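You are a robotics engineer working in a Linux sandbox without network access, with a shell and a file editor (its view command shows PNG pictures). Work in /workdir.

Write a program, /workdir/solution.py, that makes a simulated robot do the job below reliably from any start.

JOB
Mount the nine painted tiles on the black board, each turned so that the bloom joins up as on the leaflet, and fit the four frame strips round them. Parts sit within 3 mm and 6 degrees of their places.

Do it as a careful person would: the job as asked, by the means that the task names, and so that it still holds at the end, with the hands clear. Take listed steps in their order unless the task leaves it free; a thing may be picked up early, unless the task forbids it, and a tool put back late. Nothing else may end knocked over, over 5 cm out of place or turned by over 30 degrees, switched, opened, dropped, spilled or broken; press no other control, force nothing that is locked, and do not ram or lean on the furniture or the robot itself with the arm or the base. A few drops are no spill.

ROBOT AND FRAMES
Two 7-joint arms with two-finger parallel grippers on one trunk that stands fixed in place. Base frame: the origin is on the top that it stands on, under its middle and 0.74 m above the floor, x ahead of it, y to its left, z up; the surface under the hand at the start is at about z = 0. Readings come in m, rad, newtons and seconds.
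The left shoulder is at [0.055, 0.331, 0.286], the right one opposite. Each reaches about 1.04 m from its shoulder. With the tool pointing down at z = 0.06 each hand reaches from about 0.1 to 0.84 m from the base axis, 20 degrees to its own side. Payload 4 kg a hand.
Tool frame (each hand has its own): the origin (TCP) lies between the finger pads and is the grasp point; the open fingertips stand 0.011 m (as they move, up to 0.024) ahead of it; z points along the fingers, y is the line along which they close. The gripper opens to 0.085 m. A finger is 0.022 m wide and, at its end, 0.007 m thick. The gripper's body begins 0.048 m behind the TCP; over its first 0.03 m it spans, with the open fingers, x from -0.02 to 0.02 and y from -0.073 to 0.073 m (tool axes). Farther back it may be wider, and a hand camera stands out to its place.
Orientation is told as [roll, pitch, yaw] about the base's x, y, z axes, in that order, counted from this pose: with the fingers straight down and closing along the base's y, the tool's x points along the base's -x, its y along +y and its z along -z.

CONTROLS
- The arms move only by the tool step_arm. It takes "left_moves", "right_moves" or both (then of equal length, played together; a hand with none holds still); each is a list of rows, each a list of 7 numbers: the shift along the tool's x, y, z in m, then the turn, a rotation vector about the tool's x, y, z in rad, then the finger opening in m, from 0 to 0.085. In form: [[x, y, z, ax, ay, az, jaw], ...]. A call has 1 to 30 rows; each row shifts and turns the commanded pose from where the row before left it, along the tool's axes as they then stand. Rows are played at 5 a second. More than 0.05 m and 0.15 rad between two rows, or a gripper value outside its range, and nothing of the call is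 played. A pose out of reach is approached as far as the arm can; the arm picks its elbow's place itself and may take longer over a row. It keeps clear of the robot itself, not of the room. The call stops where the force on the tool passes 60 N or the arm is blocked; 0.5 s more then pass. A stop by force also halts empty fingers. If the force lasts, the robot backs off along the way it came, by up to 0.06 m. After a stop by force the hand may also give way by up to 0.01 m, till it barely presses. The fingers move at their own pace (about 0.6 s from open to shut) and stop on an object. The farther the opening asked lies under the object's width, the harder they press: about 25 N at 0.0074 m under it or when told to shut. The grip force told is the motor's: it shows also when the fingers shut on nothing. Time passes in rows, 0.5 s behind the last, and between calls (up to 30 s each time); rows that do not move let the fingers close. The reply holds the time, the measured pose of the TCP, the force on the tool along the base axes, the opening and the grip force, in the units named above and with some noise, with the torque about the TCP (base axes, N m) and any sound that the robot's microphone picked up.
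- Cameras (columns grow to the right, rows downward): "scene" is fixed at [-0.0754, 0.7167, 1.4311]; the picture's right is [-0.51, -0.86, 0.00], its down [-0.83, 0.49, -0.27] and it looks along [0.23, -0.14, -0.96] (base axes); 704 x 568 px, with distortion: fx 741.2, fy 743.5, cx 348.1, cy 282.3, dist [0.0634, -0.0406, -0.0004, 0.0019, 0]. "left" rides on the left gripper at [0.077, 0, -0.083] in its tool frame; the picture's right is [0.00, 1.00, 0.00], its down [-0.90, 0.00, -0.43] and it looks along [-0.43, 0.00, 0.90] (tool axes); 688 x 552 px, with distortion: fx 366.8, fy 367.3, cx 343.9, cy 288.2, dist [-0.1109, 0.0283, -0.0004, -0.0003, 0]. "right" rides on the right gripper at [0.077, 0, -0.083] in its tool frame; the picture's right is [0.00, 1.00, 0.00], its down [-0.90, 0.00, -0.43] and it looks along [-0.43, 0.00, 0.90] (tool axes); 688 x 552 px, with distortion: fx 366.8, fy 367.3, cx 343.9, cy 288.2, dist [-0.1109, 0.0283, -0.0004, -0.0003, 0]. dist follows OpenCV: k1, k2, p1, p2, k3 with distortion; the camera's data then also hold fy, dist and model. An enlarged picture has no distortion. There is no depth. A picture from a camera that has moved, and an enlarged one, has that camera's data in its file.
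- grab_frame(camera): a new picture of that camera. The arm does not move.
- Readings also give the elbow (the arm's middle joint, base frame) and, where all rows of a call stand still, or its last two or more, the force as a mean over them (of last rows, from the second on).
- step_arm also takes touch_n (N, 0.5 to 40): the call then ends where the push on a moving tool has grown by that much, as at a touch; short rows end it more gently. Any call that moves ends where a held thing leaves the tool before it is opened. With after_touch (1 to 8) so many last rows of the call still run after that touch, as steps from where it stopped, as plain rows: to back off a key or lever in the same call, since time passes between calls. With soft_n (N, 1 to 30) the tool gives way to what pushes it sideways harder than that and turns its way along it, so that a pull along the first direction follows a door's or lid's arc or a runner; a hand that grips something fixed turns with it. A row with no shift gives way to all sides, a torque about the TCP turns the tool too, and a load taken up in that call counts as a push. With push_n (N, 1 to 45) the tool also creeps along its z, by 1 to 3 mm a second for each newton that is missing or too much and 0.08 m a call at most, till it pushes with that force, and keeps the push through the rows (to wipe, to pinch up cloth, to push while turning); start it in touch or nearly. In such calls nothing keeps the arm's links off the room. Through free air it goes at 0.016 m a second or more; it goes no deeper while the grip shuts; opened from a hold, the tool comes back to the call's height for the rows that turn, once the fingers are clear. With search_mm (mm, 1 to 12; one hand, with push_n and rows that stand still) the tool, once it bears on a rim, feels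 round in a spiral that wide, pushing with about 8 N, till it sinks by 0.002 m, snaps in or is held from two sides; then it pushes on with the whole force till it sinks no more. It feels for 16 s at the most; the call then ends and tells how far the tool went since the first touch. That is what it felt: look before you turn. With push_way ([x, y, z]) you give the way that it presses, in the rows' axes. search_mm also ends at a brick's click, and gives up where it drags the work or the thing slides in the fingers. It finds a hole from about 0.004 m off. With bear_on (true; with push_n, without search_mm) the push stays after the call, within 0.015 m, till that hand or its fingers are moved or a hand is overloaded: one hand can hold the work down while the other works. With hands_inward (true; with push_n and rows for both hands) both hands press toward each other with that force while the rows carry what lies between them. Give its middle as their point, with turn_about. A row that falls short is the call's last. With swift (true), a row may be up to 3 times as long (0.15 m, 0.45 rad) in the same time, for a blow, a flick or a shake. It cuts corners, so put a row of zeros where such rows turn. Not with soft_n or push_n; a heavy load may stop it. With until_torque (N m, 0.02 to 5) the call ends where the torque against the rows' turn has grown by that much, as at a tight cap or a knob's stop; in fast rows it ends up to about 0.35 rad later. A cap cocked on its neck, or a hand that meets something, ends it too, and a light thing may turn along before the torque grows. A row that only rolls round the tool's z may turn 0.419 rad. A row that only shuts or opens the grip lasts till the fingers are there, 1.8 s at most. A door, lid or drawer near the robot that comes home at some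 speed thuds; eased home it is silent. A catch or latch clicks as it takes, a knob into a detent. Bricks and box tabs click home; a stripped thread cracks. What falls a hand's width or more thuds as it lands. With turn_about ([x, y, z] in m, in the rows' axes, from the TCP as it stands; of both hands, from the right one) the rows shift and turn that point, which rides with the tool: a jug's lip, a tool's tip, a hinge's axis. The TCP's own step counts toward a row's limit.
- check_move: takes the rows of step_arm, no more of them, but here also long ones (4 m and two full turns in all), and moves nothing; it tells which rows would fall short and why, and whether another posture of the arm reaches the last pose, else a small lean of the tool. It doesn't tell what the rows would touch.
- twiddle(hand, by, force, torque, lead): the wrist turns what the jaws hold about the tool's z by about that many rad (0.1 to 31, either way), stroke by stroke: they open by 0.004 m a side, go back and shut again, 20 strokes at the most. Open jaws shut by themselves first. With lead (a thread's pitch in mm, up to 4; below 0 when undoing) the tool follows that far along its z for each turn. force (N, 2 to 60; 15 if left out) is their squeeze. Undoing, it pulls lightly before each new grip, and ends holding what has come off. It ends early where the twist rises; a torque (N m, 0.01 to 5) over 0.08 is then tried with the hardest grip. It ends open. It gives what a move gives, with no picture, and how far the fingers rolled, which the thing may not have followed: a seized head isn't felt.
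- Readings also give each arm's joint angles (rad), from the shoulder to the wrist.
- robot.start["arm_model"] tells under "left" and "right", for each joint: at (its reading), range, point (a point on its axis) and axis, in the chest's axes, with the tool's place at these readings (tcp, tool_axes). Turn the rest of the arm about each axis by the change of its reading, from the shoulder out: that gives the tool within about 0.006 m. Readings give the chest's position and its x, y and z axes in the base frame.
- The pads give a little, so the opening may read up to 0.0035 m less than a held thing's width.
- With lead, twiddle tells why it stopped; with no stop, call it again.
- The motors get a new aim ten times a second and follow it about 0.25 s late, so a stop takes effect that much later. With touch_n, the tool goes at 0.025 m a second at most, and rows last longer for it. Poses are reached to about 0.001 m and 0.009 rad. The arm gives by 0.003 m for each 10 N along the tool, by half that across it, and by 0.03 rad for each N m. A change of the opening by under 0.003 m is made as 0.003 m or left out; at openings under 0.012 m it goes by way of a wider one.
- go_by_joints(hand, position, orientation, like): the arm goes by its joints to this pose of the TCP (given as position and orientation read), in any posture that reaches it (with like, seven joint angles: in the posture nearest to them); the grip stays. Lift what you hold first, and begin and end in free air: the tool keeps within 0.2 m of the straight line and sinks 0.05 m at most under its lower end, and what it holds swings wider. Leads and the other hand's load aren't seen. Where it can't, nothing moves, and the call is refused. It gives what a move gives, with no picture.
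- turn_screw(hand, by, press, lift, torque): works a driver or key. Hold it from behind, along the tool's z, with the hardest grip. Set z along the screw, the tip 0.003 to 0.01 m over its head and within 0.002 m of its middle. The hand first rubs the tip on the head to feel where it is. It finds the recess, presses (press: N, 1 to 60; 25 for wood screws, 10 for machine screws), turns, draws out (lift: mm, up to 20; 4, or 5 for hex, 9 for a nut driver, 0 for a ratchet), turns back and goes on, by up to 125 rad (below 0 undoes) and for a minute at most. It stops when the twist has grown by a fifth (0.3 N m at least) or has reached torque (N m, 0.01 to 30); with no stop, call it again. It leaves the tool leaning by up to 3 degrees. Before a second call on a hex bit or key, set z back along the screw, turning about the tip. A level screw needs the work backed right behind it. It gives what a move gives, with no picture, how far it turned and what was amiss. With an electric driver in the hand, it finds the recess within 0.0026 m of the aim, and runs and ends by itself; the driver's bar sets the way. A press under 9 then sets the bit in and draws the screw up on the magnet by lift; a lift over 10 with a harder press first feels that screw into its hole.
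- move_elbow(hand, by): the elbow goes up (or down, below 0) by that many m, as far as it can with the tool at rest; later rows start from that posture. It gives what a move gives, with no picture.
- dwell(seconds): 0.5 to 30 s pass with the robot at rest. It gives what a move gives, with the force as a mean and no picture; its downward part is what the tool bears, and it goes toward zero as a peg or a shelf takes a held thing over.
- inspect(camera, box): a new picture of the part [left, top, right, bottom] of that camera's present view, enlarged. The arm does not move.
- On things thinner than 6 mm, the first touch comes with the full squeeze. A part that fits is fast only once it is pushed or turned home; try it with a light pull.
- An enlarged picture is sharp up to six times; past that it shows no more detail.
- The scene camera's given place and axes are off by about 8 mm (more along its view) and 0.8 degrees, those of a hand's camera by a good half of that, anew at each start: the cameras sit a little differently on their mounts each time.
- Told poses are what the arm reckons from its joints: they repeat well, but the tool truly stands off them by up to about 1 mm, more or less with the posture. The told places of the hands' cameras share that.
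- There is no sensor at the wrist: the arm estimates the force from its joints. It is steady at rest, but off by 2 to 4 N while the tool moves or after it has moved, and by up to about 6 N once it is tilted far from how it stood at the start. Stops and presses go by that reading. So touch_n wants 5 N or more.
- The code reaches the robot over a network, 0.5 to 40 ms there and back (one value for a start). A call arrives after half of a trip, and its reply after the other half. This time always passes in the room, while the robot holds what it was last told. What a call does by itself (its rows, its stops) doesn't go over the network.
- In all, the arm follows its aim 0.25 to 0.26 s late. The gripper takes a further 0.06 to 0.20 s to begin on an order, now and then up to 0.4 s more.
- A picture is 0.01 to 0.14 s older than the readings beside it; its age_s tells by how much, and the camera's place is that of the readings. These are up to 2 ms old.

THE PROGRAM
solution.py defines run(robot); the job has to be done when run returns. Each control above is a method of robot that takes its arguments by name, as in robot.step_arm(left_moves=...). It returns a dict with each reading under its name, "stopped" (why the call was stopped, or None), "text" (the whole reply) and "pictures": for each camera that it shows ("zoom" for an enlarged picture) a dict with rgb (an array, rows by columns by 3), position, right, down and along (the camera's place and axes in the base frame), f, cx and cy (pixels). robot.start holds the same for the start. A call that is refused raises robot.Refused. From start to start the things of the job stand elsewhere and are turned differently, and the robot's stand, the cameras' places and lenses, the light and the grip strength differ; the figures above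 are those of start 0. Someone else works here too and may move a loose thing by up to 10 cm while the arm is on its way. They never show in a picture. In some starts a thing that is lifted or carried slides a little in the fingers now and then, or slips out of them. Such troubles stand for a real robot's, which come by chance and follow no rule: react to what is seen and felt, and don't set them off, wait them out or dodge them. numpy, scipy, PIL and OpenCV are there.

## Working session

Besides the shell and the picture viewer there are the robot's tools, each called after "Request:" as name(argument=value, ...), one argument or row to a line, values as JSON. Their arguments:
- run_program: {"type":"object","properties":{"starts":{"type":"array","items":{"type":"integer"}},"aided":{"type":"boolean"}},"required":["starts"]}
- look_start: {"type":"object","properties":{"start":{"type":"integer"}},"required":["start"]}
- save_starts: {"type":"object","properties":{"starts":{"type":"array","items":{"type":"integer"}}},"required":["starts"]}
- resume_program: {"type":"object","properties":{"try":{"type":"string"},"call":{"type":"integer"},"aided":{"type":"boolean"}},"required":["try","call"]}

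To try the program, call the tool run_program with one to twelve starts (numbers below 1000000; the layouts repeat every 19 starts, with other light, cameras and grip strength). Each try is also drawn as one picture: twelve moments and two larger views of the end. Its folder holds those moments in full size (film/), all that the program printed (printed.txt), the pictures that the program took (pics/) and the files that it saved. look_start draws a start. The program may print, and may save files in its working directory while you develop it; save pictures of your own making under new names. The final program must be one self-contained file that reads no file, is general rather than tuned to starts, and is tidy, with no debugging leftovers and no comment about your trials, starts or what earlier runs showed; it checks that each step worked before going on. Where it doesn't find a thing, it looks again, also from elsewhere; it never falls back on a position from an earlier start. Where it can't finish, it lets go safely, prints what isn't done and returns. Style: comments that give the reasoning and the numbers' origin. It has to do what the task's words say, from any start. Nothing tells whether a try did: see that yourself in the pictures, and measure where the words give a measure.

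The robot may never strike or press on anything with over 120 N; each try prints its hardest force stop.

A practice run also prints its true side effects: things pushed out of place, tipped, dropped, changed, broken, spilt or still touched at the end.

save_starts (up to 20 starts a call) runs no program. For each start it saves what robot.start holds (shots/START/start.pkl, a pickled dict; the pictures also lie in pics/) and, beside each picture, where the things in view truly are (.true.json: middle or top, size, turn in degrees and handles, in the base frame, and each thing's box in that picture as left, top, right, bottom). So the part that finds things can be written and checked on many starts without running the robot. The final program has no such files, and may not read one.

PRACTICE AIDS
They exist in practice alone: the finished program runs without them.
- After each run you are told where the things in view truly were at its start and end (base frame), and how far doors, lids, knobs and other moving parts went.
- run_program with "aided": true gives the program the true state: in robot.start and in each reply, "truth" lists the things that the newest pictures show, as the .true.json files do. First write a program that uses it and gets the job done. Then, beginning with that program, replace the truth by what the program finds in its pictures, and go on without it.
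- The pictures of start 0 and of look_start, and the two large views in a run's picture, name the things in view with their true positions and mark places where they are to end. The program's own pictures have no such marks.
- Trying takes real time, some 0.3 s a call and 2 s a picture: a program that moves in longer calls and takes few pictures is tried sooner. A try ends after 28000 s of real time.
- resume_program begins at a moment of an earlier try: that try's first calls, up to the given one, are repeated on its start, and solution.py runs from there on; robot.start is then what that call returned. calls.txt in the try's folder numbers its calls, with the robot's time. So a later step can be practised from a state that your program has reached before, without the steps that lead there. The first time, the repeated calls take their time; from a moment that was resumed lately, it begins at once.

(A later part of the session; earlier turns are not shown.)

View /workdir/v/scenes0.png

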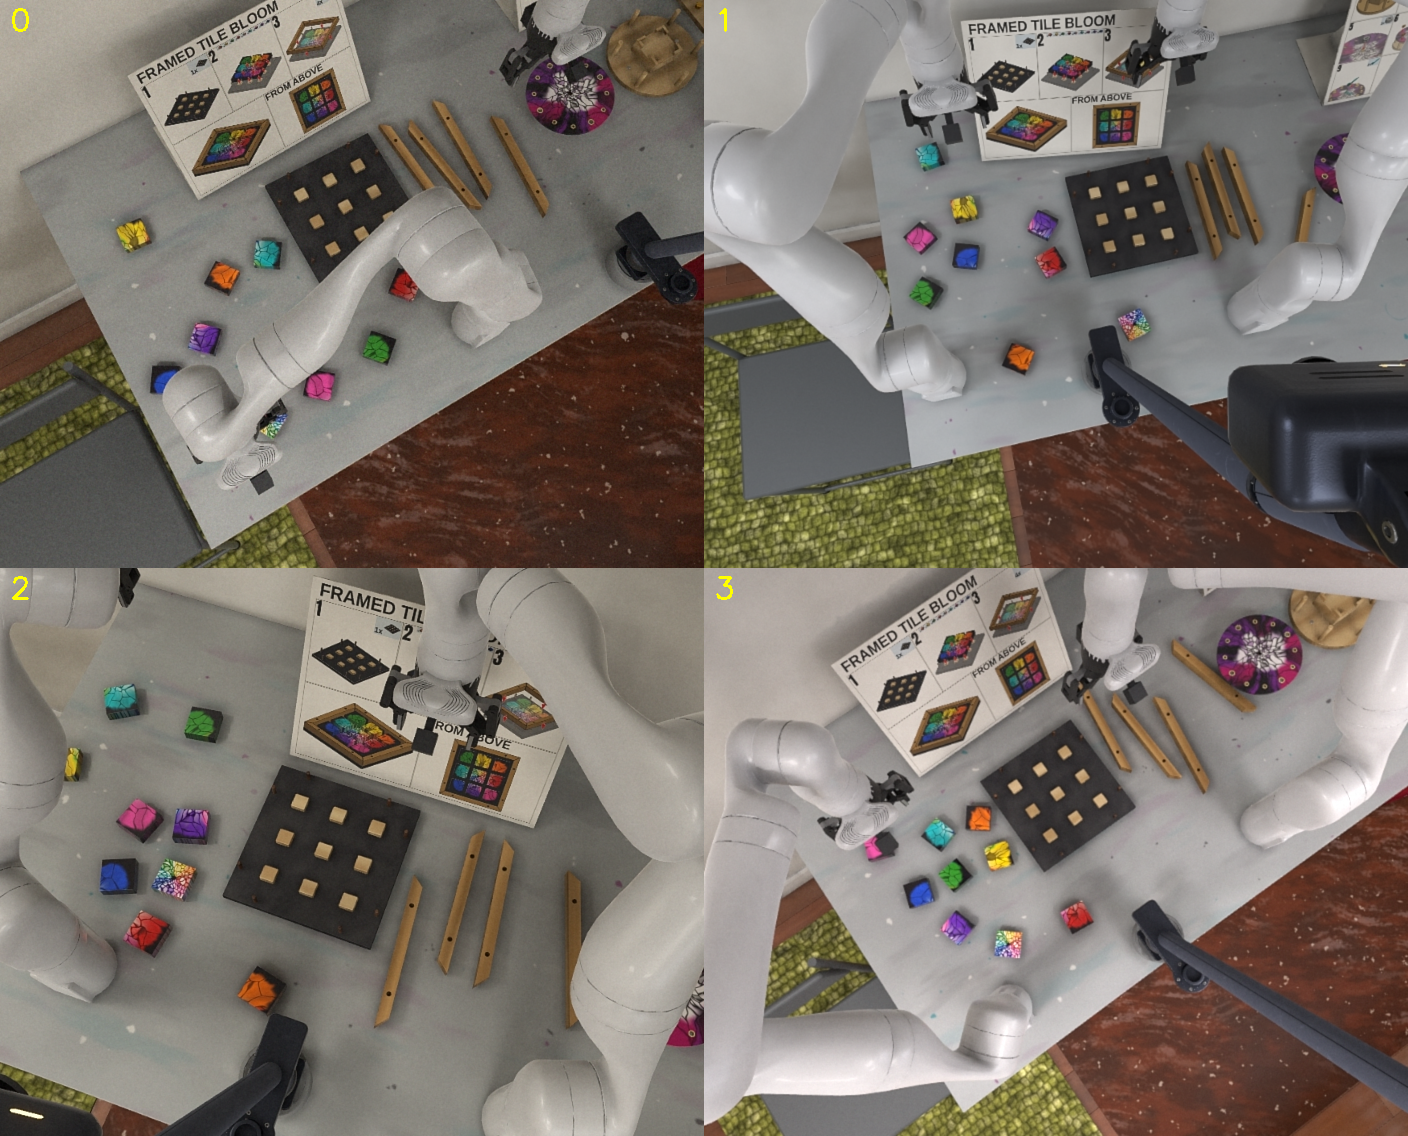

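View /workdir/v/scenes4.png

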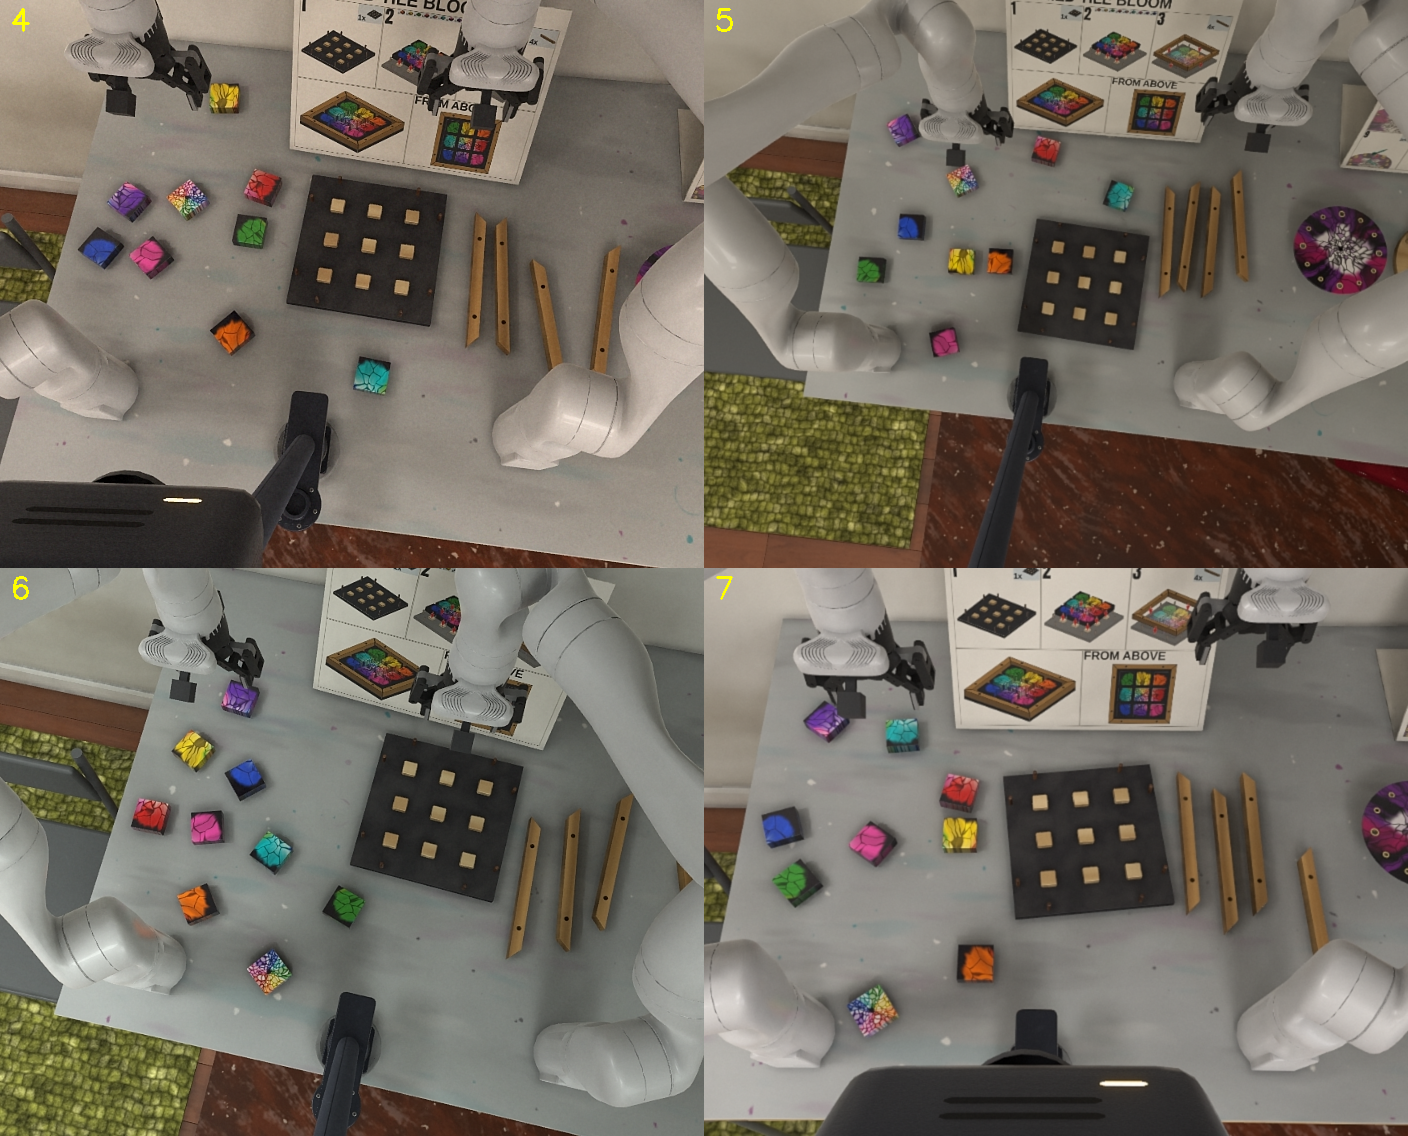

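View /workdir/v/scenes8.png

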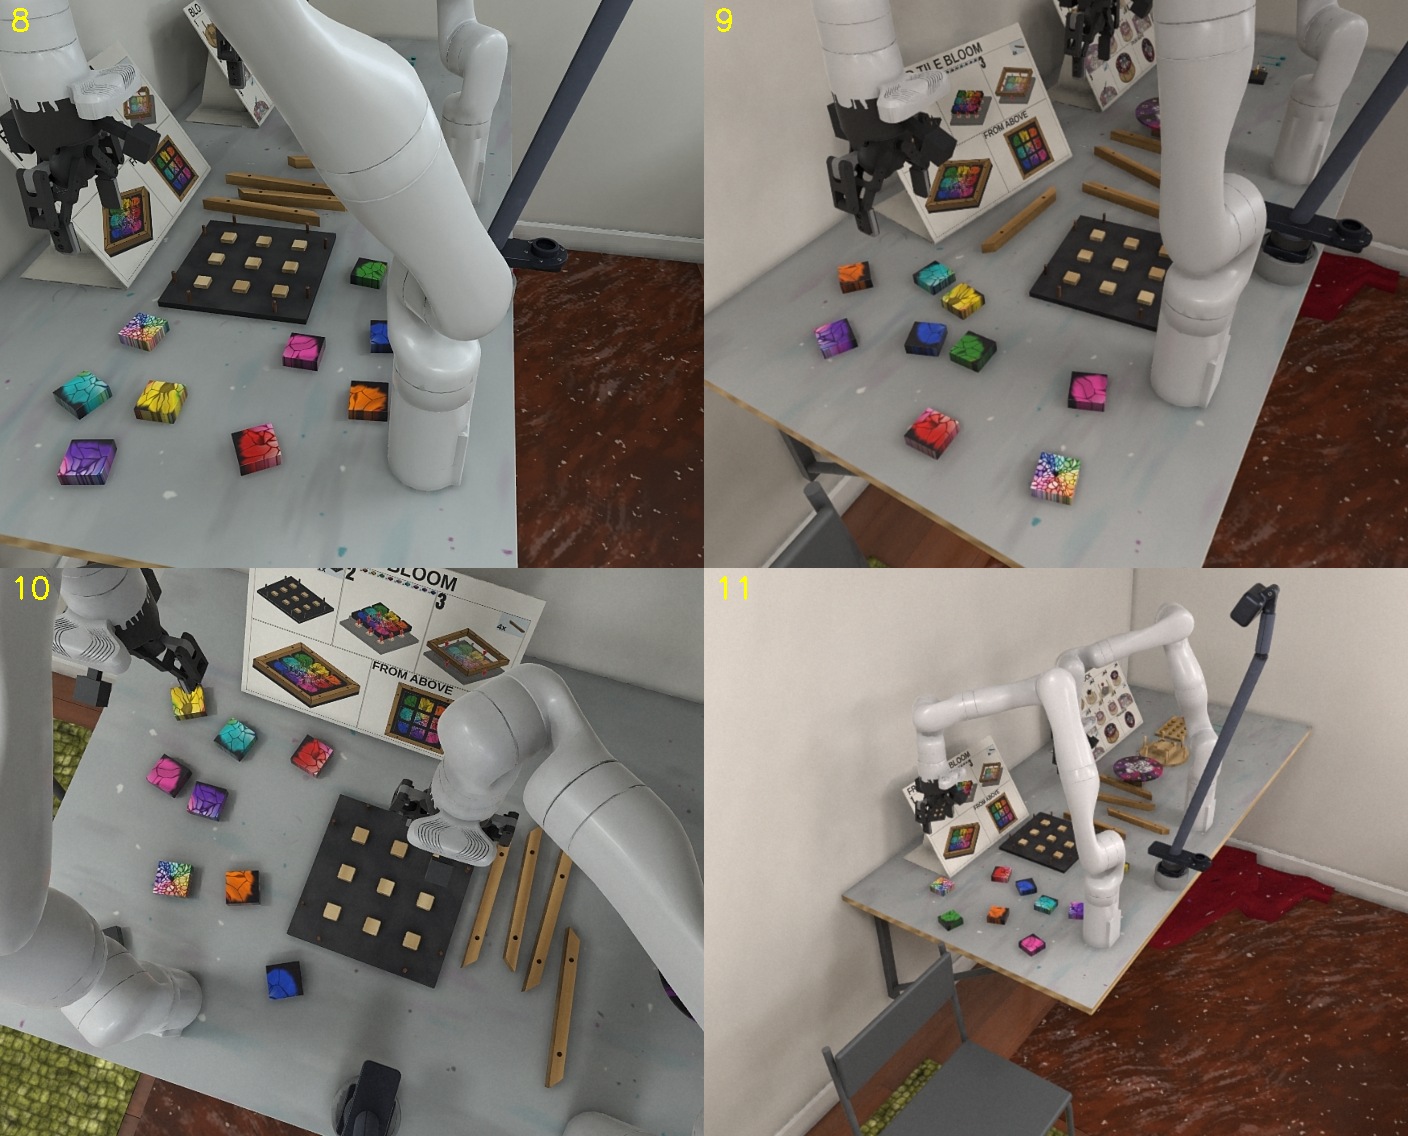

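View /workdir/v/scenes12.png

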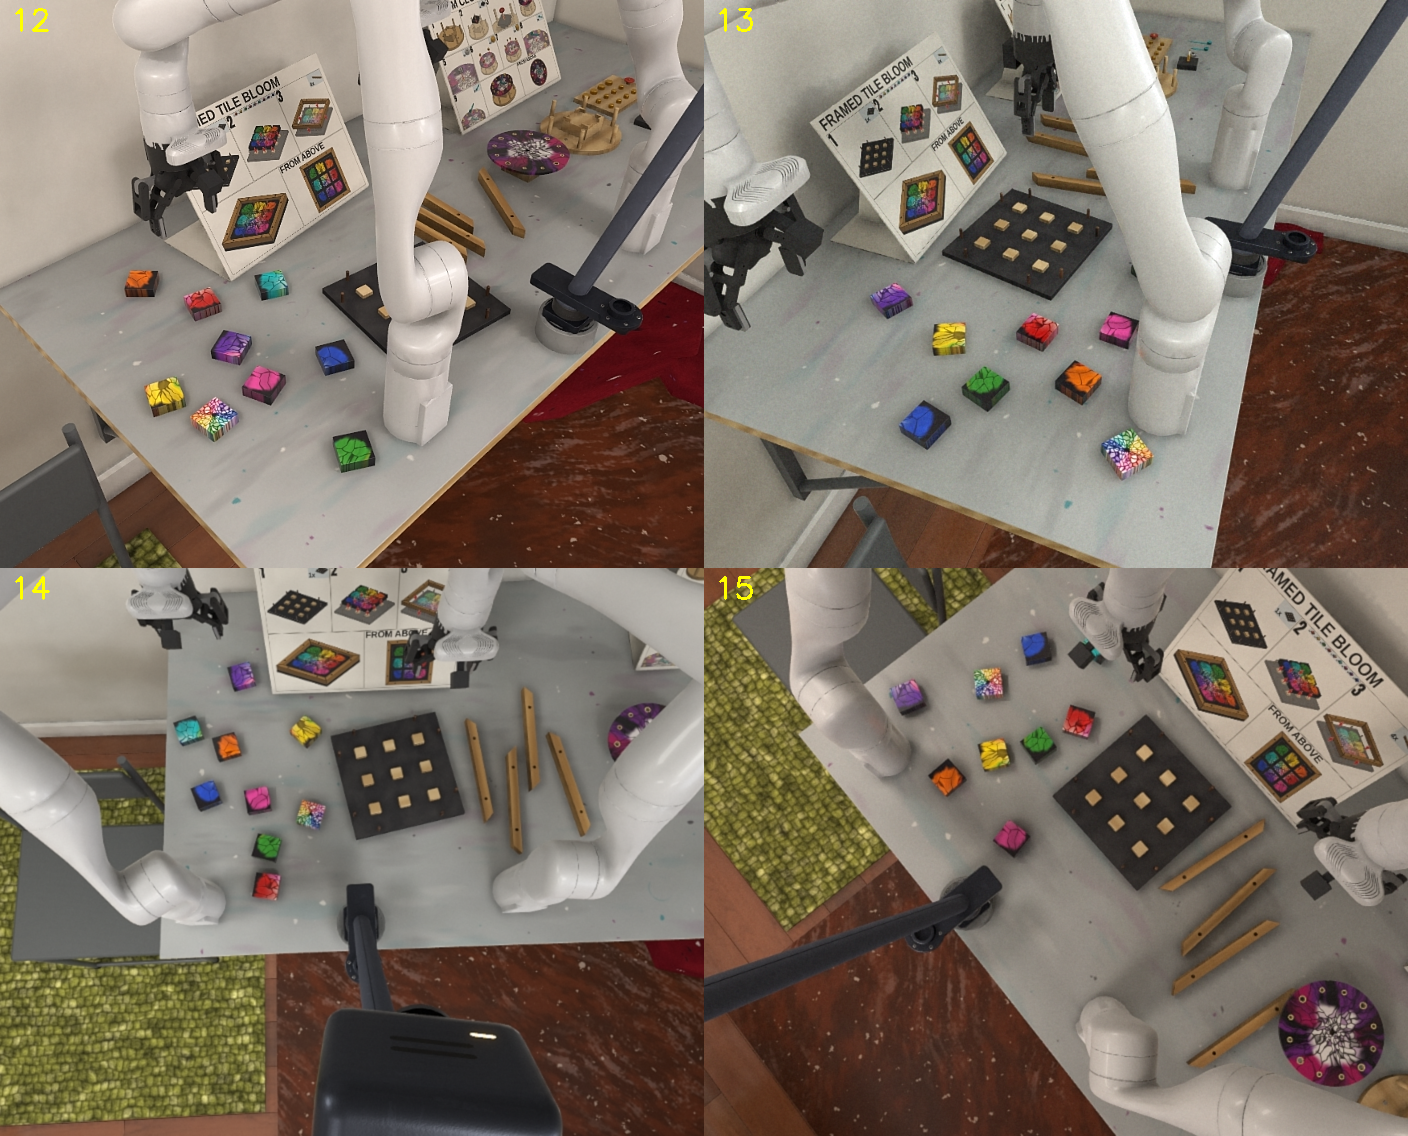

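View /workdir/v/scenes16.png

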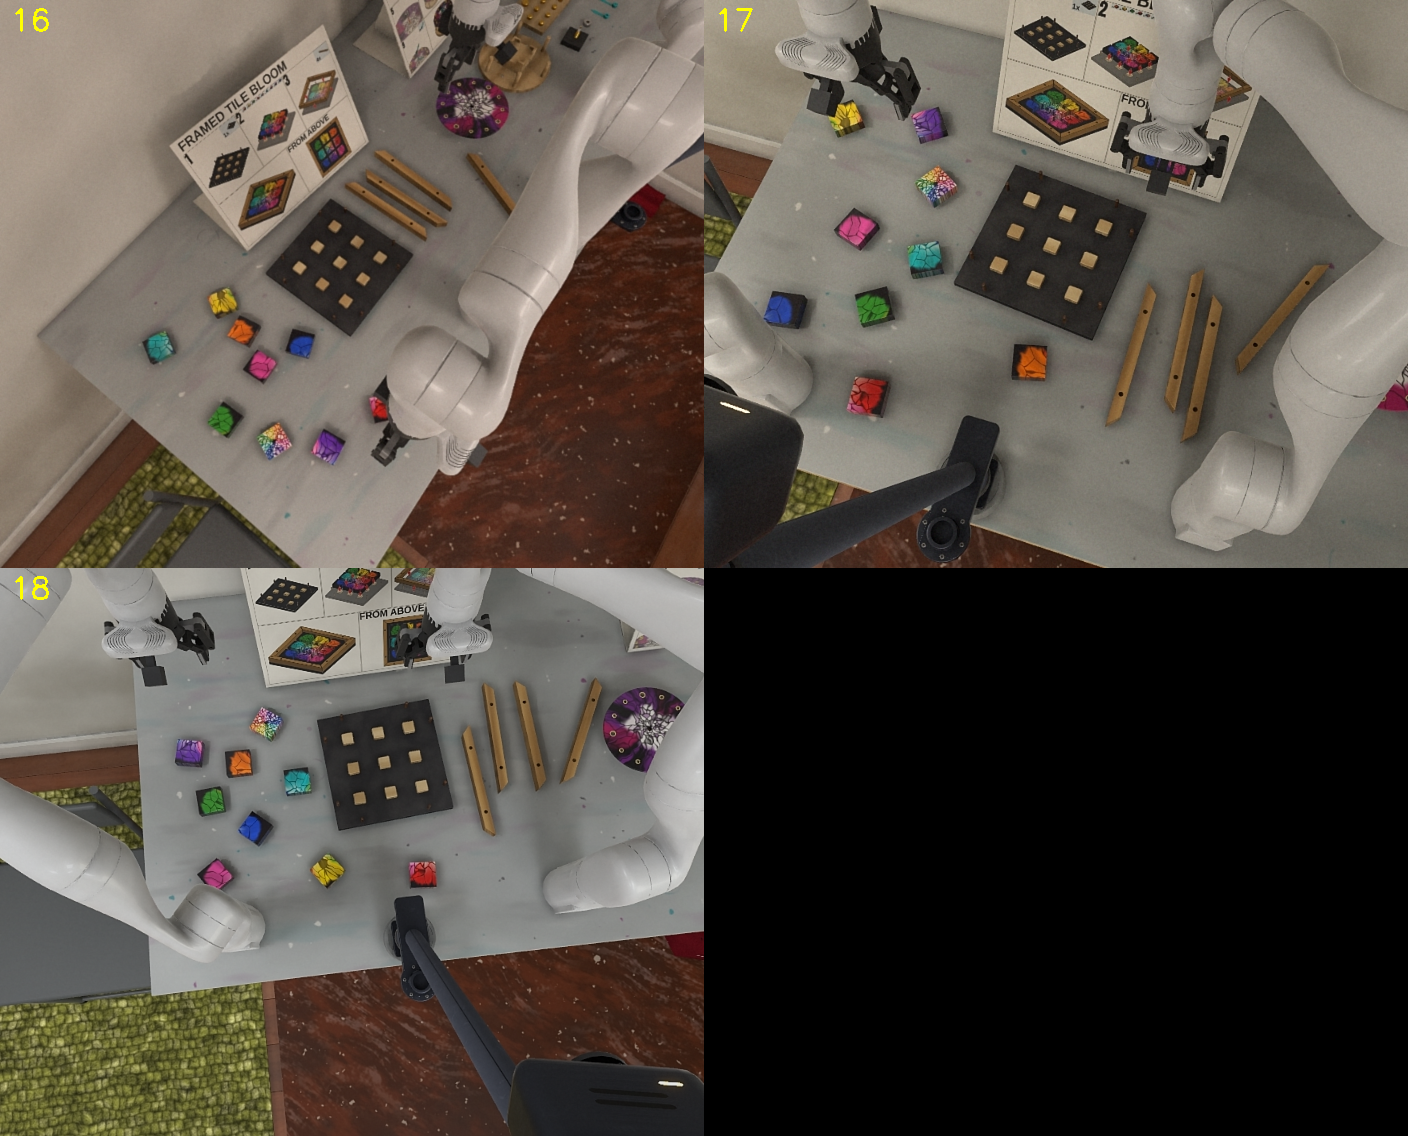

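```bash
cd /workdir; cat > tab.py <<'E'
import json,pickle,numpy as np
for i in range(19):
    s=pickle.load(open(f'shots/{i}/start.pkl','rb'))
    T={}
    for c in ('scene','left','right'):
        for t in json.load(open(f'shots/{i}/pics/000_{c}.true.json'))['things']:
            T[(t['name'],tuple(t['centre']))]=t
    print(i,'L',s['left_position'],s['left_orientation'],'R',s['right_position'],s['right_orientation'],'chest',s['chest position'], 'lb',s['arm_model']['left']['point'][0], 'sc',s['pictures']['scene']['position'], 'f',s['pictures']['left']['f'],s['pictures']['right']['f'])
    print('   ',' | '.join(f"{t['name'].replace(' bloom tile','').replace('oak frame ','').replace('black mounting ','')} {t['centre'][0]:.2f},{t['centre'][1]:.2f} {t['yaw']:.0f}" for t in T.values() if 'tile' in t['name'] or 'strip' in t['name'] or 'board' in t['name']))
    print('   ',' | '.join(f"{t['name']} {t['centre']} {t['size']} {t['yaw']:.0f}" for t in T.values() if not('tile' in t['name'] or 'strip' in t['name'] or 'board' in t['name']))[:200])
E
python3 tab.py
```

```text
0 L [0.065, 0.8013, 0.2906] [0.0, -0.002, 0.0] R [0.3718, 0.0547, 0.2444] [0.0, 0.0, 0.0] chest [0.0002, 0.0001, 0.2858] lb [0.06, 0.33, -0.1283] sc [-0.0754  0.7167  1.4311] f 366.8 366.8
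    board 0.39,0.43 -91 | blue 0.26,0.90 149 | purple 0.29,0.80 -45 | pink 0.10,0.66 49 | teal 0.38,0.61 56 | white 0.10,0.77 28 | red 0.19,0.41 38 | green 0.11,0.52 130 | yellow 0.55,0.83 -95 | orange 0.38,0.72 35 | strip 0.39,0.27 3 | strip 0.37,0.21 -175 | strip 0.38,0.15 -4 | strip 0.29,0.07 -6
    painted clock face [0.358, -0.085, 0.048] [0.18, 0.18, 0.006] -90 | face rest [0.358, -0.085, 0.023] [0.075, 0.075, 0.045] -90
1 L [0.42, 0.1877, 0.3284] [0.002, -0.002, -0.002] R [0.5026, -0.2064, 0.2403] [0.0, -0.002, 0.0] chest [0.0, -0.0, 0.2858] lb [0.06, 0.33, -0.1283] sc [-0.1055  0.1284  1.0941] f 366.8 366.8
    board 0.33,-0.14 -89 | blue 0.31,0.24 162 | purple 0.34,0.06 51 | pink 0.37,0.33 35 | teal 0.57,0.28 100 | white 0.08,-0.08 104 | red 0.25,0.06 -72 | green 0.24,0.34 138 | yellow 0.42,0.23 93 | orange 0.06,0.17 55 | strip 0.30,-0.30 -1 | strip 0.34,-0.35 -180 | strip 0.32,-0.40 1 | strip 0.20,-0.49 152
    leaflet [0.6, -0.054, 0.133] [0.42, 0.193, 0.265] -98
2 L [0.5139, 0.4412, 0.2814] [0.0, 0.0, 0.0] R [0.4545, -0.0698, 0.278] [0.0, 0.0, -0.002] chest [-0.0, 0.0, 0.2858] lb [0.06, 0.33, -0.1283] sc [-0.0636 -0.1299  1.1186] f 366.8 366.8
    board 0.35,0.05 -91 | blue 0.20,0.34 112 | purple 0.32,0.27 -75 | pink 0.30,0.35 -106 | teal 0.50,0.48 31 | white 0.23,0.26 -91 | red 0.14,0.26 -98 | green 0.50,0.33 -172 | yellow 0.35,0.52 107 | orange 0.11,0.07 -103 | strip 0.23,-0.11 3 | strip 0.34,-0.17 -179 | strip 0.34,-0.23 4 | strip 0.32,-0.35 13
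    leaflet [0.594, -0.041, 0.133] [0.42, 0.193, 0.265] -90
3 L [0.4584, 0.2921, 0.2601] [0.0, -0.001, 0.0] R [0.4353, -0.1474, 0.2531] [0.0, 0.0, 0.002] chest [-0.0002, -0.0001, 0.2857] lb [0.06, 0.33, -0.1283] sc [0.1171 0.1644 1.1393] f 366.8 366.8
    board 0.37,-0.01 -90 | blue 0.36,0.35 162 | purple 0.26,0.33 16 | pink 0.50,0.37 -110 | teal 0.44,0.25 -73 | white 0.17,0.26 -131 | red 0.13,0.11 174 | green 0.35,0.27 97 | yellow 0.33,0.17 163 | orange 0.42,0.16 -38 | strip 0.44,-0.18 172 | strip 0.36,-0.24 -179 | strip 0.30,-0.30 -9 | strip 0.39,-0.44 -168
    leaflet [0.677, 0.006, 0.133] [0.42, 0.193, 0.265] -89 | painted clock face [0.358, -0.535, 0.048] [0.18, 0.18, 0.006] -90
4 L [0.3978, 0.2309, 0.3259] [0.002, 0.0, 0.0] R [0.4251, -0.1752, 0.328] [0.0, -0.003, -0.002] chest [0.0001, -0.0, 0.2857] lb [0.06, 0.33, -0.1283] sc [-0.0791 -0.0723  1.0483] f 366.8 366.8
    board 0.35,-0.06 -93 | blue 0.30,0.40 153 | purple 0.39,0.37 -29 | pink 0.29,0.31 -40 | teal 0.13,-0.09 175 | white 0.40,0.27 49 | red 0.44,0.14 -104 | green 0.36,0.15 -92 | yellow 0.62,0.24 -83 | orange 0.17,0.15 -41 | strip 0.31,-0.25 -1 | strip 0.31,-0.29 -177 | strip 0.24,-0.37 11 | strip 0.28,-0.46 172
    leaflet [0.613, -0.11, 0.133] [0.42, 0.193, 0.265] -94
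5 L [0.437, 0.1427, 0.2557] [0.0, -0.002, -0.002] R [0.4655, -0.2811, 0.3441] [0.0, -0.001, -0.002] chest [-0.0, -0.0001, 0.2858] lb [0.06, 0.33, -0.1283] sc [ 0.051  -0.051   1.1509] f 366.8 366.8
    board 0.24,-0.08 177 | blue 0.32,0.30 93 | purple 0.54,0.35 34 | pink 0.09,0.20 109 | teal 0.44,-0.14 -105 | white 0.44,0.20 33 | red 0.52,0.03 170 | green 0.22,0.37 -177 | yellow 0.26,0.18 93 | orange 0.27,0.10 -87 | strip 0.35,-0.25 1 | strip 0.37,-0.29 177 | strip 0.36,-0.34 -1 | strip 0.40,-0.40 -173
    leaflet [0.671, -0.09, 0.133] [0.42, 0.193, 0.265] -89 | painted clock face [0.358, -0.585, 0.048] [0.18, 0.18, 0.006] -90
6 L [0.4583, 0.292, 0.255] [-0.002, 0.0, 0.0] R [0.4566, -0.0589, 0.2744] [0.0, 0.0, 0.0] chest [0.0, 0.0002, 0.2858] lb [0.06, 0.33, -0.1283] sc [0.011  0.0065 1.1698] f 366.8 366.8
    board 0.40,-0.07 -93 | blue 0.39,0.27 -48 | purple 0.54,0.31 84 | pink 0.30,0.31 17 | teal 0.28,0.19 -24 | white 0.08,0.15 140 | red 0.29,0.41 -179 | green 0.21,0.05 -19 | yellow 0.42,0.37 64 | orange 0.17,0.29 -144 | strip 0.31,-0.23 0 | strip 0.34,-0.30 -177 | strip 0.39,-0.36 175 | strip 0.41,-0.48 -169
    leaflet [0.668, -0.024, 0.133] [0.42, 0.193, 0.265] -94
7 L [0.4152, 0.1985, 0.2984] [0.0, -0.002, 0.0] R [0.4822, -0.2523, 0.3071] [0.0, 0.0, -0.001] chest [0.0, -0.0001, 0.2858] lb [0.06, 0.33, -0.1283] sc [-0.1112 -0.0033  1.0567] f 366.8 366.8
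    board 0.36,-0.07 -84 | blue 0.38,0.40 108 | purple 0.57,0.36 144 | pink 0.35,0.26 -35 | teal 0.55,0.23 6 | white 0.09,0.23 -145 | red 0.44,0.13 167 | green 0.28,0.37 133 | yellow 0.36,0.12 -89 | orange 0.16,0.09 0 | strip 0.36,-0.23 0 | strip 0.33,-0.29 0 | strip 0.36,-0.34 -1 | strip 0.23,-0.42 -179
    leaflet [0.663, -0.066, 0.133] [0.42, 0.193, 0.265] -90 | painted clock face [0.358, -0.585, 0.048] [0.18, 0.18, 0.006] -90
8 L [0.4486, 0.3071, 0.289] [0.002, -0.004, 0.0] R [0.3752, -0.0294, 0.3429] [0.0, 0.0, 0.0] chest [-0.0002, -0.0, 0.2858] lb [0.06, 0.33, -0.1283] sc [0.0674 0.8128 0.6527] f 366.8 366.8
    board 0.39,-0.00 -89 | blue 0.14,0.13 11 | purple 0.46,0.42 11 | pink 0.25,0.18 -91 | teal 0.53,0.32 -116 | white 0.50,0.19 80 | red 0.27,0.36 31 | green 0.19,-0.02 174 | yellow 0.42,0.32 2 | orange 0.14,0.26 -173 | strip 0.43,-0.17 -4 | strip 0.38,-0.23 -179 | strip 0.42,-0.28 -4 | strip 0.32,-0.41 -167
    leaflet [0.679, -0.115, 0.133] [0.42, 0.193, 0.265] -88
9 L [0.3975, 0.4902, 0.2917] [0.0, 0.0, 0.0] R [0.3753, 0.024, 0.3067] [0.0, 0.0, -0.002] chest [0.0, 0.0001, 0.2858] lb [0.06, 0.33, -0.1283] sc [-0.0619  0.905   0.6819] f 366.8 366.8
    board 0.24,0.15 7 | blue 0.44,0.45 -159 | purple 0.56,0.52 -31 | pink 0.17,0.42 22 | teal 0.52,0.33 169 | white 0.14,0.56 105 | red 0.32,0.59 91 | green 0.36,0.44 91 | yellow 0.44,0.35 170 | orange 0.64,0.40 138 | strip 0.36,-0.17 -19 | strip 0.30,-0.05 -5 | strip 0.47,0.11 -94 | strip 0.35,-0.28 -4
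    leaflet [0.642, 0.024, 0.133] [0.42, 0.193, 0.265] -100
10 L [0.419, 0.4037, 0.3486] [0.0, 0.0, 0.0] R [0.3753, 0.02, 0.2494] [0.002, 0.002, 0.0] chest [0.0003, -0.0, 0.2859] lb [0.06, 0.33, -0.1283] sc [0.1058 0.0642 1.0727] f 366.8 366.8
    board 0.33,0.07 178 | blue 0.14,0.17 116 | purple 0.37,0.39 92 | pink 0.40,0.47 -14 | teal 0.49,0.38 -17 | white 0.23,0.39 -169 | red 0.50,0.25 75 | green 0.10,0.46 -146 | yellow 0.53,0.48 -62 | orange 0.26,0.28 -159 | strip 0.36,-0.09 -1 | strip 0.38,-0.14 -177 | strip 0.36,-0.19 -1 | strip 0.24,-0.24 6
    leaflet [0.666, 0.193, 0.133] [0.42, 0.193, 0.265] -92
11 L [0.4831, 0.4606, 0.3024] [0.0, 0.0, 0.0] R [0.3752, -0.0228, 0.2745] [0.0, -0.004, 0.0] chest [0.0001, -0.0001, 0.2858] lb [0.06, 0.33, -0.1283] sc [-0.6562  1.709   1.3865] f 366.8 366.8
    board 0.41,0.02 -90 | blue 0.35,0.26 51 | purple 0.16,0.28 -66 | pink 0.19,0.47 -16 | teal 0.25,0.30 94 | white 0.56,0.40 -93 | red 0.44,0.25 21 | green 0.44,0.50 -20 | yellow 0.16,0.04 176 | orange 0.34,0.41 110 | strip 0.34,-0.13 -2 | strip 0.23,-0.22 176 | strip 0.37,-0.40 -6 | strip 0.33,-0.31 -171
    leaflet [0.662, 0.132, 0.133] [0.42, 0.193, 0.265] -91
12 L [0.4316, 0.4557, 0.2581] [0.0, -0.001, -0.004] R [0.3712, 0.0613, 0.3436] [0.002, 0.0, -0.002] chest [-0.0001, -0.0002, 0.2858] lb [0.06, 0.33, -0.1283] sc [-0.3917  0.9319  0.9301] f 366.8 366.8
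    board 0.23,0.13 -98 | blue 0.23,0.33 65 | purple 0.37,0.44 118 | pink 0.27,0.46 -159 | teal 0.45,0.29 -115 | white 0.27,0.56 5 | red 0.49,0.41 165 | green 0.08,0.45 150 | yellow 0.36,0.58 70 | orange 0.62,0.46 136 | strip 0.36,-0.04 0 | strip 0.35,-0.08 0 | strip 0.41,-0.12 -4 | strip 0.32,-0.23 148
    leaflet [0.63, 0.135, 0.133] [0.42, 0.193, 0.265] -84
13 L [0.4814, 0.5476, 0.2956] [0.0, 0.0, 0.0] R [0.3759, 0.0124, 0.2617] [0.002, 0.0, 0.0] chest [0.0, 0.0001, 0.2857] lb [0.06, 0.33, -0.1283] sc [0.0204 0.8863 0.768 ] f 366.8 366.8
    board 0.39,0.03 170 | blue 0.37,0.48 -13 | purple 0.55,0.28 -117 | pink 0.16,0.21 -94 | teal 0.14,0.04 -120 | white 0.08,0.42 141 | red 0.28,0.26 80 | green 0.32,0.39 -17 | yellow 0.41,0.32 -64 | orange 0.19,0.33 -17 | strip 0.35,-0.17 -175 | strip 0.43,-0.41 177 | strip 0.24,-0.24 5 | strip 0.44,-0.32 175
    leaflet [0.662, -0.037, 0.133] [0.42, 0.193, 0.265] -90
14 L [0.5085, 0.2818, 0.2732] [0.0, -0.002, 0.0] R [0.4305, -0.1609, 0.2614] [0.0, 0.0, 0.0] chest [0.0001, 0.0001, 0.2857] lb [0.06, 0.33, -0.1283] sc [-0.0558  0.0276  1.0946] f 366.8 366.8
    board 0.33,-0.10 -79 | blue 0.29,0.33 -69 | purple 0.57,0.25 -166 | pink 0.28,0.21 -171 | teal 0.45,0.37 -162 | white 0.24,0.10 -19 | red 0.09,0.20 79 | green 0.17,0.20 -16 | yellow 0.43,0.10 136 | orange 0.41,0.28 15 | strip 0.33,-0.28 6 | strip 0.26,-0.34 177 | strip 0.40,-0.40 -2 | strip 0.29,-0.47 12
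    leaflet [0.628, -0.032, 0.133] [0.42, 0.193, 0.265] -90
15 L [0.4409, 0.1284, 0.2575] [0.0, 0.002, 0.0] R [0.4571, -0.2938, 0.31] [0.0, 0.0, 0.0] chest [-0.0001, 0.0001, 0.2858] lb [0.06, 0.33, -0.1283] sc [ 0.1003 -0.1269  1.1323] f 366.8 366.8
    board 0.38,-0.06 -88 | blue 0.42,0.31 63 | purple 0.16,0.39 -15 | pink 0.14,0.04 -78 | teal 0.52,0.23 105 | white 0.30,0.31 -34 | red 0.39,0.14 33 | green 0.30,0.15 87 | yellow 0.22,0.19 65 | orange 0.12,0.21 2 | strip 0.41,-0.23 -6 | strip 0.37,-0.31 -177 | strip 0.25,-0.50 -6 | strip 0.31,-0.37 174
    leaflet [0.668, -0.076, 0.133] [0.42, 0.193, 0.265] -90 | painted clock face [0.358, -0.585, 0.048] [0.18, 0.18, 0.006] -90
16 L [0.0682, 0.68, 0.3421] [0.0, 0.0, 0.0] R [0.3727, 0.053, 0.2749] [0.002, 0.0, -0.002] chest [-0.0, -0.0001, 0.2858] lb [0.06, 0.33, -0.1283] sc [0.0903 0.7943 1.0939] f 366.8 366.8
    board 0.37,0.44 -90 | blue 0.33,0.64 112 | purple 0.15,0.77 8 | pink 0.36,0.73 94 | teal 0.56,0.83 -115 | white 0.24,0.83 -110 | red 0.10,0.64 139 | green 0.35,0.86 93 | yellow 0.52,0.67 64 | orange 0.44,0.69 -169 | strip 0.37,0.26 0 | strip 0.35,0.21 180 | strip 0.37,0.15 -4 | strip 0.19,0.05 -24
    painted clock face [0.358, -0.085, 0.048] [0.18, 0.18, 0.006] -90 | face rest [0.358, -0.085, 0.023] [0.075, 0.075, 0.045] -90
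17 L [0.3894, 0.2452, 0.3135] [-0.002, -0.002, 0.002] R [0.435, -0.1488, 0.2532] [0.0, 0.0, -0.002] chest [-0.0001, -0.0001, 0.2858] lb [0.06, 0.33, -0.1283] sc [-0.1235 -0.1654  1.1077] f 366.8 366.8
    board 0.40,-0.00 -97 | blue 0.17,0.37 98 | purple 0.57,0.28 36 | pink 0.34,0.32 72 | teal 0.32,0.19 28 | white 0.45,0.22 -32 | red 0.07,0.19 -82 | green 0.21,0.24 -147 | yellow 0.54,0.43 -48 | orange 0.20,-0.03 13 | strip 0.26,-0.18 -1 | strip 0.31,-0.24 -179 | strip 0.27,-0.28 1 | strip 0.39,-0.38 155
    leaflet [0.673, -0.048, 0.133] [0.42, 0.193, 0.265] -94 | painted clock face [0.358, -0.535, 0.048] [0.18, 0.18, 0.006] -90
18 L [0.4663, 0.3412, 0.3298] [0.0, -0.002, 0.002] R [0.4525, -0.0829, 0.268] [0.0, -0.002, -0.002] chest [-0.0001, 0.0001, 0.2859] lb [0.06, 0.33, -0.1283] sc [-0.013   0.1137  1.1449] f 366.8 366.8
    board 0.37,0.00 -86 | blue 0.26,0.28 49 | purple 0.44,0.41 -101 | pink 0.17,0.37 124 | teal 0.35,0.19 -179 | white 0.48,0.24 54 | red 0.12,-0.04 175 | green 0.33,0.37 -85 | yellow 0.15,0.15 127 | orange 0.40,0.31 0 | strip 0.30,-0.19 -176 | strip 0.39,-0.24 -1 | strip 0.39,-0.31 2 | strip 0.38,-0.42 -26
    leaflet [0.669, 0.026, 0.133] [0.42, 0.193, 0.265] -89
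```

Request:
look_start(
  start=7,
)

```text
time_s: 0.0
left_position: [0.4152, 0.1985, 0.2984]
left_orientation: [0.0, -0.002, 0.0]
left_contact_force: [0.0, 0.0, 0.0]
left_torque: [0.0, 0.0, 0.0]
left_opening: 0.0853
left_grip_force: 0.0
left_joint angles: [-0.182, 0.246, -0.67, 1.663, 0.159, 1.286, 2.621]
left_elbow: [0.156, 0.354, 0.6948]
right_position: [0.4822, -0.2523, 0.3071]
right_orientation: [0.0, 0.0, -0.001]
right_contact_force: [0.0, 0.0, 0.0]
right_torque: [0.0, 0.0, 0.0]
right_opening: 0.0853
right_grip_force: 0.1
right_joint angles: [-0.574, 0.613, -1.319, 1.477, 0.593, 1.504, 2.403]
right_elbow: [0.2529, -0.4669, 0.634]
chest position: [0.0, -0.0001, 0.2858]
chest axes: [[1.0, -0.0002, 0.0], [0.0002, 1.0, 0.0], [0.0, 0.0, 1.0]]
pictures: runs/002_start7/pics/000_scene.png, runs/002_start7/pics/000_right.png, runs/002_start7/pics/000_left.png
```

View /workdir/runs/002_start7/pics/000_scene.png

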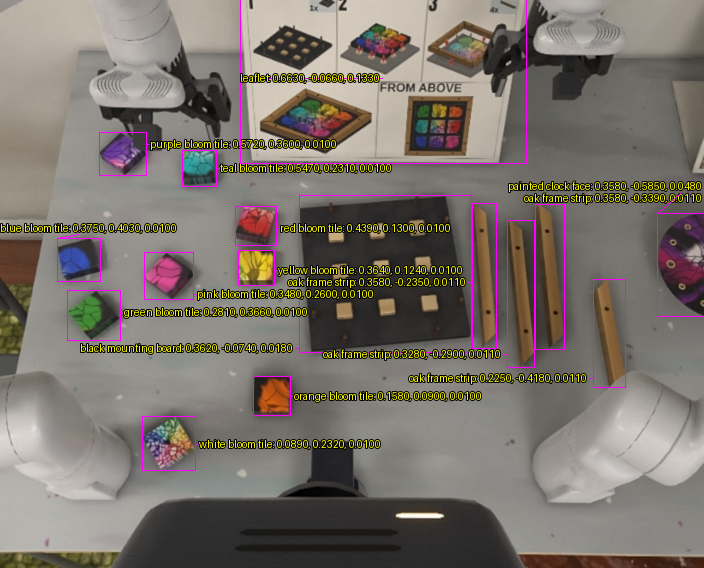

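View /workdir/shots/7/pics/000_right.png

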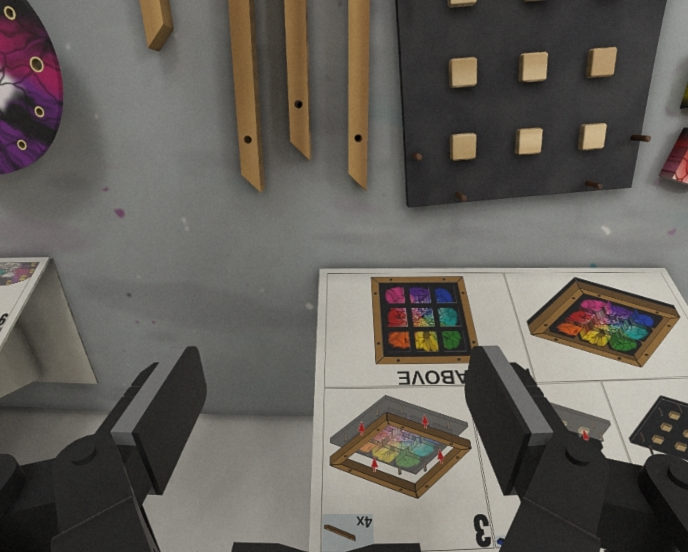

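View /workdir/shots/7/pics/000_left.png

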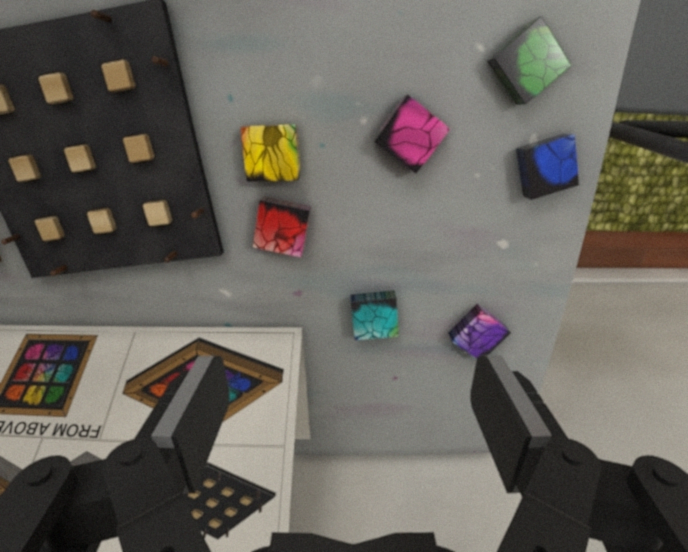

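```bash
cd /workdir; cat > solution.py <<'E'
import numpy as np, pickle, time
from scipy.spatial.transform import Rotation as Rot
R0=np.diag([-1.,1,-1])
def pose(r,h): return np.array(r[h+'_position']), Rot.from_euler('xyz',r[h+'_orientation']).as_matrix()@R0
def ori(yaw=0,pitch=0): return Rot.from_euler('xyz',[0,pitch,yaw]).as_matrix()@R0
def run(robot):
    st={'r':robot.start}
    log=[]
    def go(h,p,R,jaw=0.085):
        p0,Ra=pose(st['r'],h)
        rv=Rot.from_matrix(Ra.T@R).as_rotvec()
        n=int(max(1,np.ceil(np.linalg.norm(np.array(p)-p0)/0.04),np.ceil(np.linalg.norm(rv)/0.14)))
        rows=[];Rc=Ra
        for i in range(n):
            rows.append([*(Rc.T@(np.array(p)-p0)/n),*(rv/n),jaw]); Rc=Rc@Rot.from_rotvec(rv/n).as_matrix()
        rows=[[float(v) for v in r] for r in rows]
        if len(log)<2: print('CHECK',robot.check_move(**{h+'_moves':rows}))
        t=time.time()
        st['r']=robot.step_arm(**{h+'_moves':rows})
        print('go',np.round(p,4),st['r'][h+'_position'],st['r'][h+'_orientation'],st['r']['stopped'],list(st['r']['pictures']),time.time()-t,st['r']['time_s'])
    def pic(h,box=None):
        t=time.time()
        r=robot.grab_frame(camera=h) if box is None else robot.inspect(camera=h,box=box)
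        if len(log)<2: print({k:v for k,v in r.items() if k!='pictures'}, {c:{a:(b if a!='rgb' else b.shape) for a,b in p.items()} for c,p in r['pictures'].items()})
        print('pic',time.time()-t)
        log.append(r)
    T=robot.start['truth']
    print(T)
    pic('right',[350,265,500,385])
    pic('right',[310,260,688,552])
    go('right',[0.45,-0.1,0.16],ori(0,-0.2)); print(st['r']['text'])
    pic('right')
    go('right',[0.40,-0.074,0.16],ori(0,0.44))
    pic('right')
    pic('right',[120,60,570,420])
    go('right',[0.40,-0.29,0.14],ori(0,0.44))
    pic('right')
    go('right',[0.40,-0.4,0.3],ori(0,0))
    for p in [(0.40,0.13),(0.33,0.33),(0.52,0.30),(0.2,0.08)]:
        go('left',[p[0]+0.03,p[1],0.13],ori(0,0.2))
        pic('left')
        pic('left',[170,60,520,340])
    pickle.dump(log,open('log.pkl','wb'))
E
```

```text
(no output)
```

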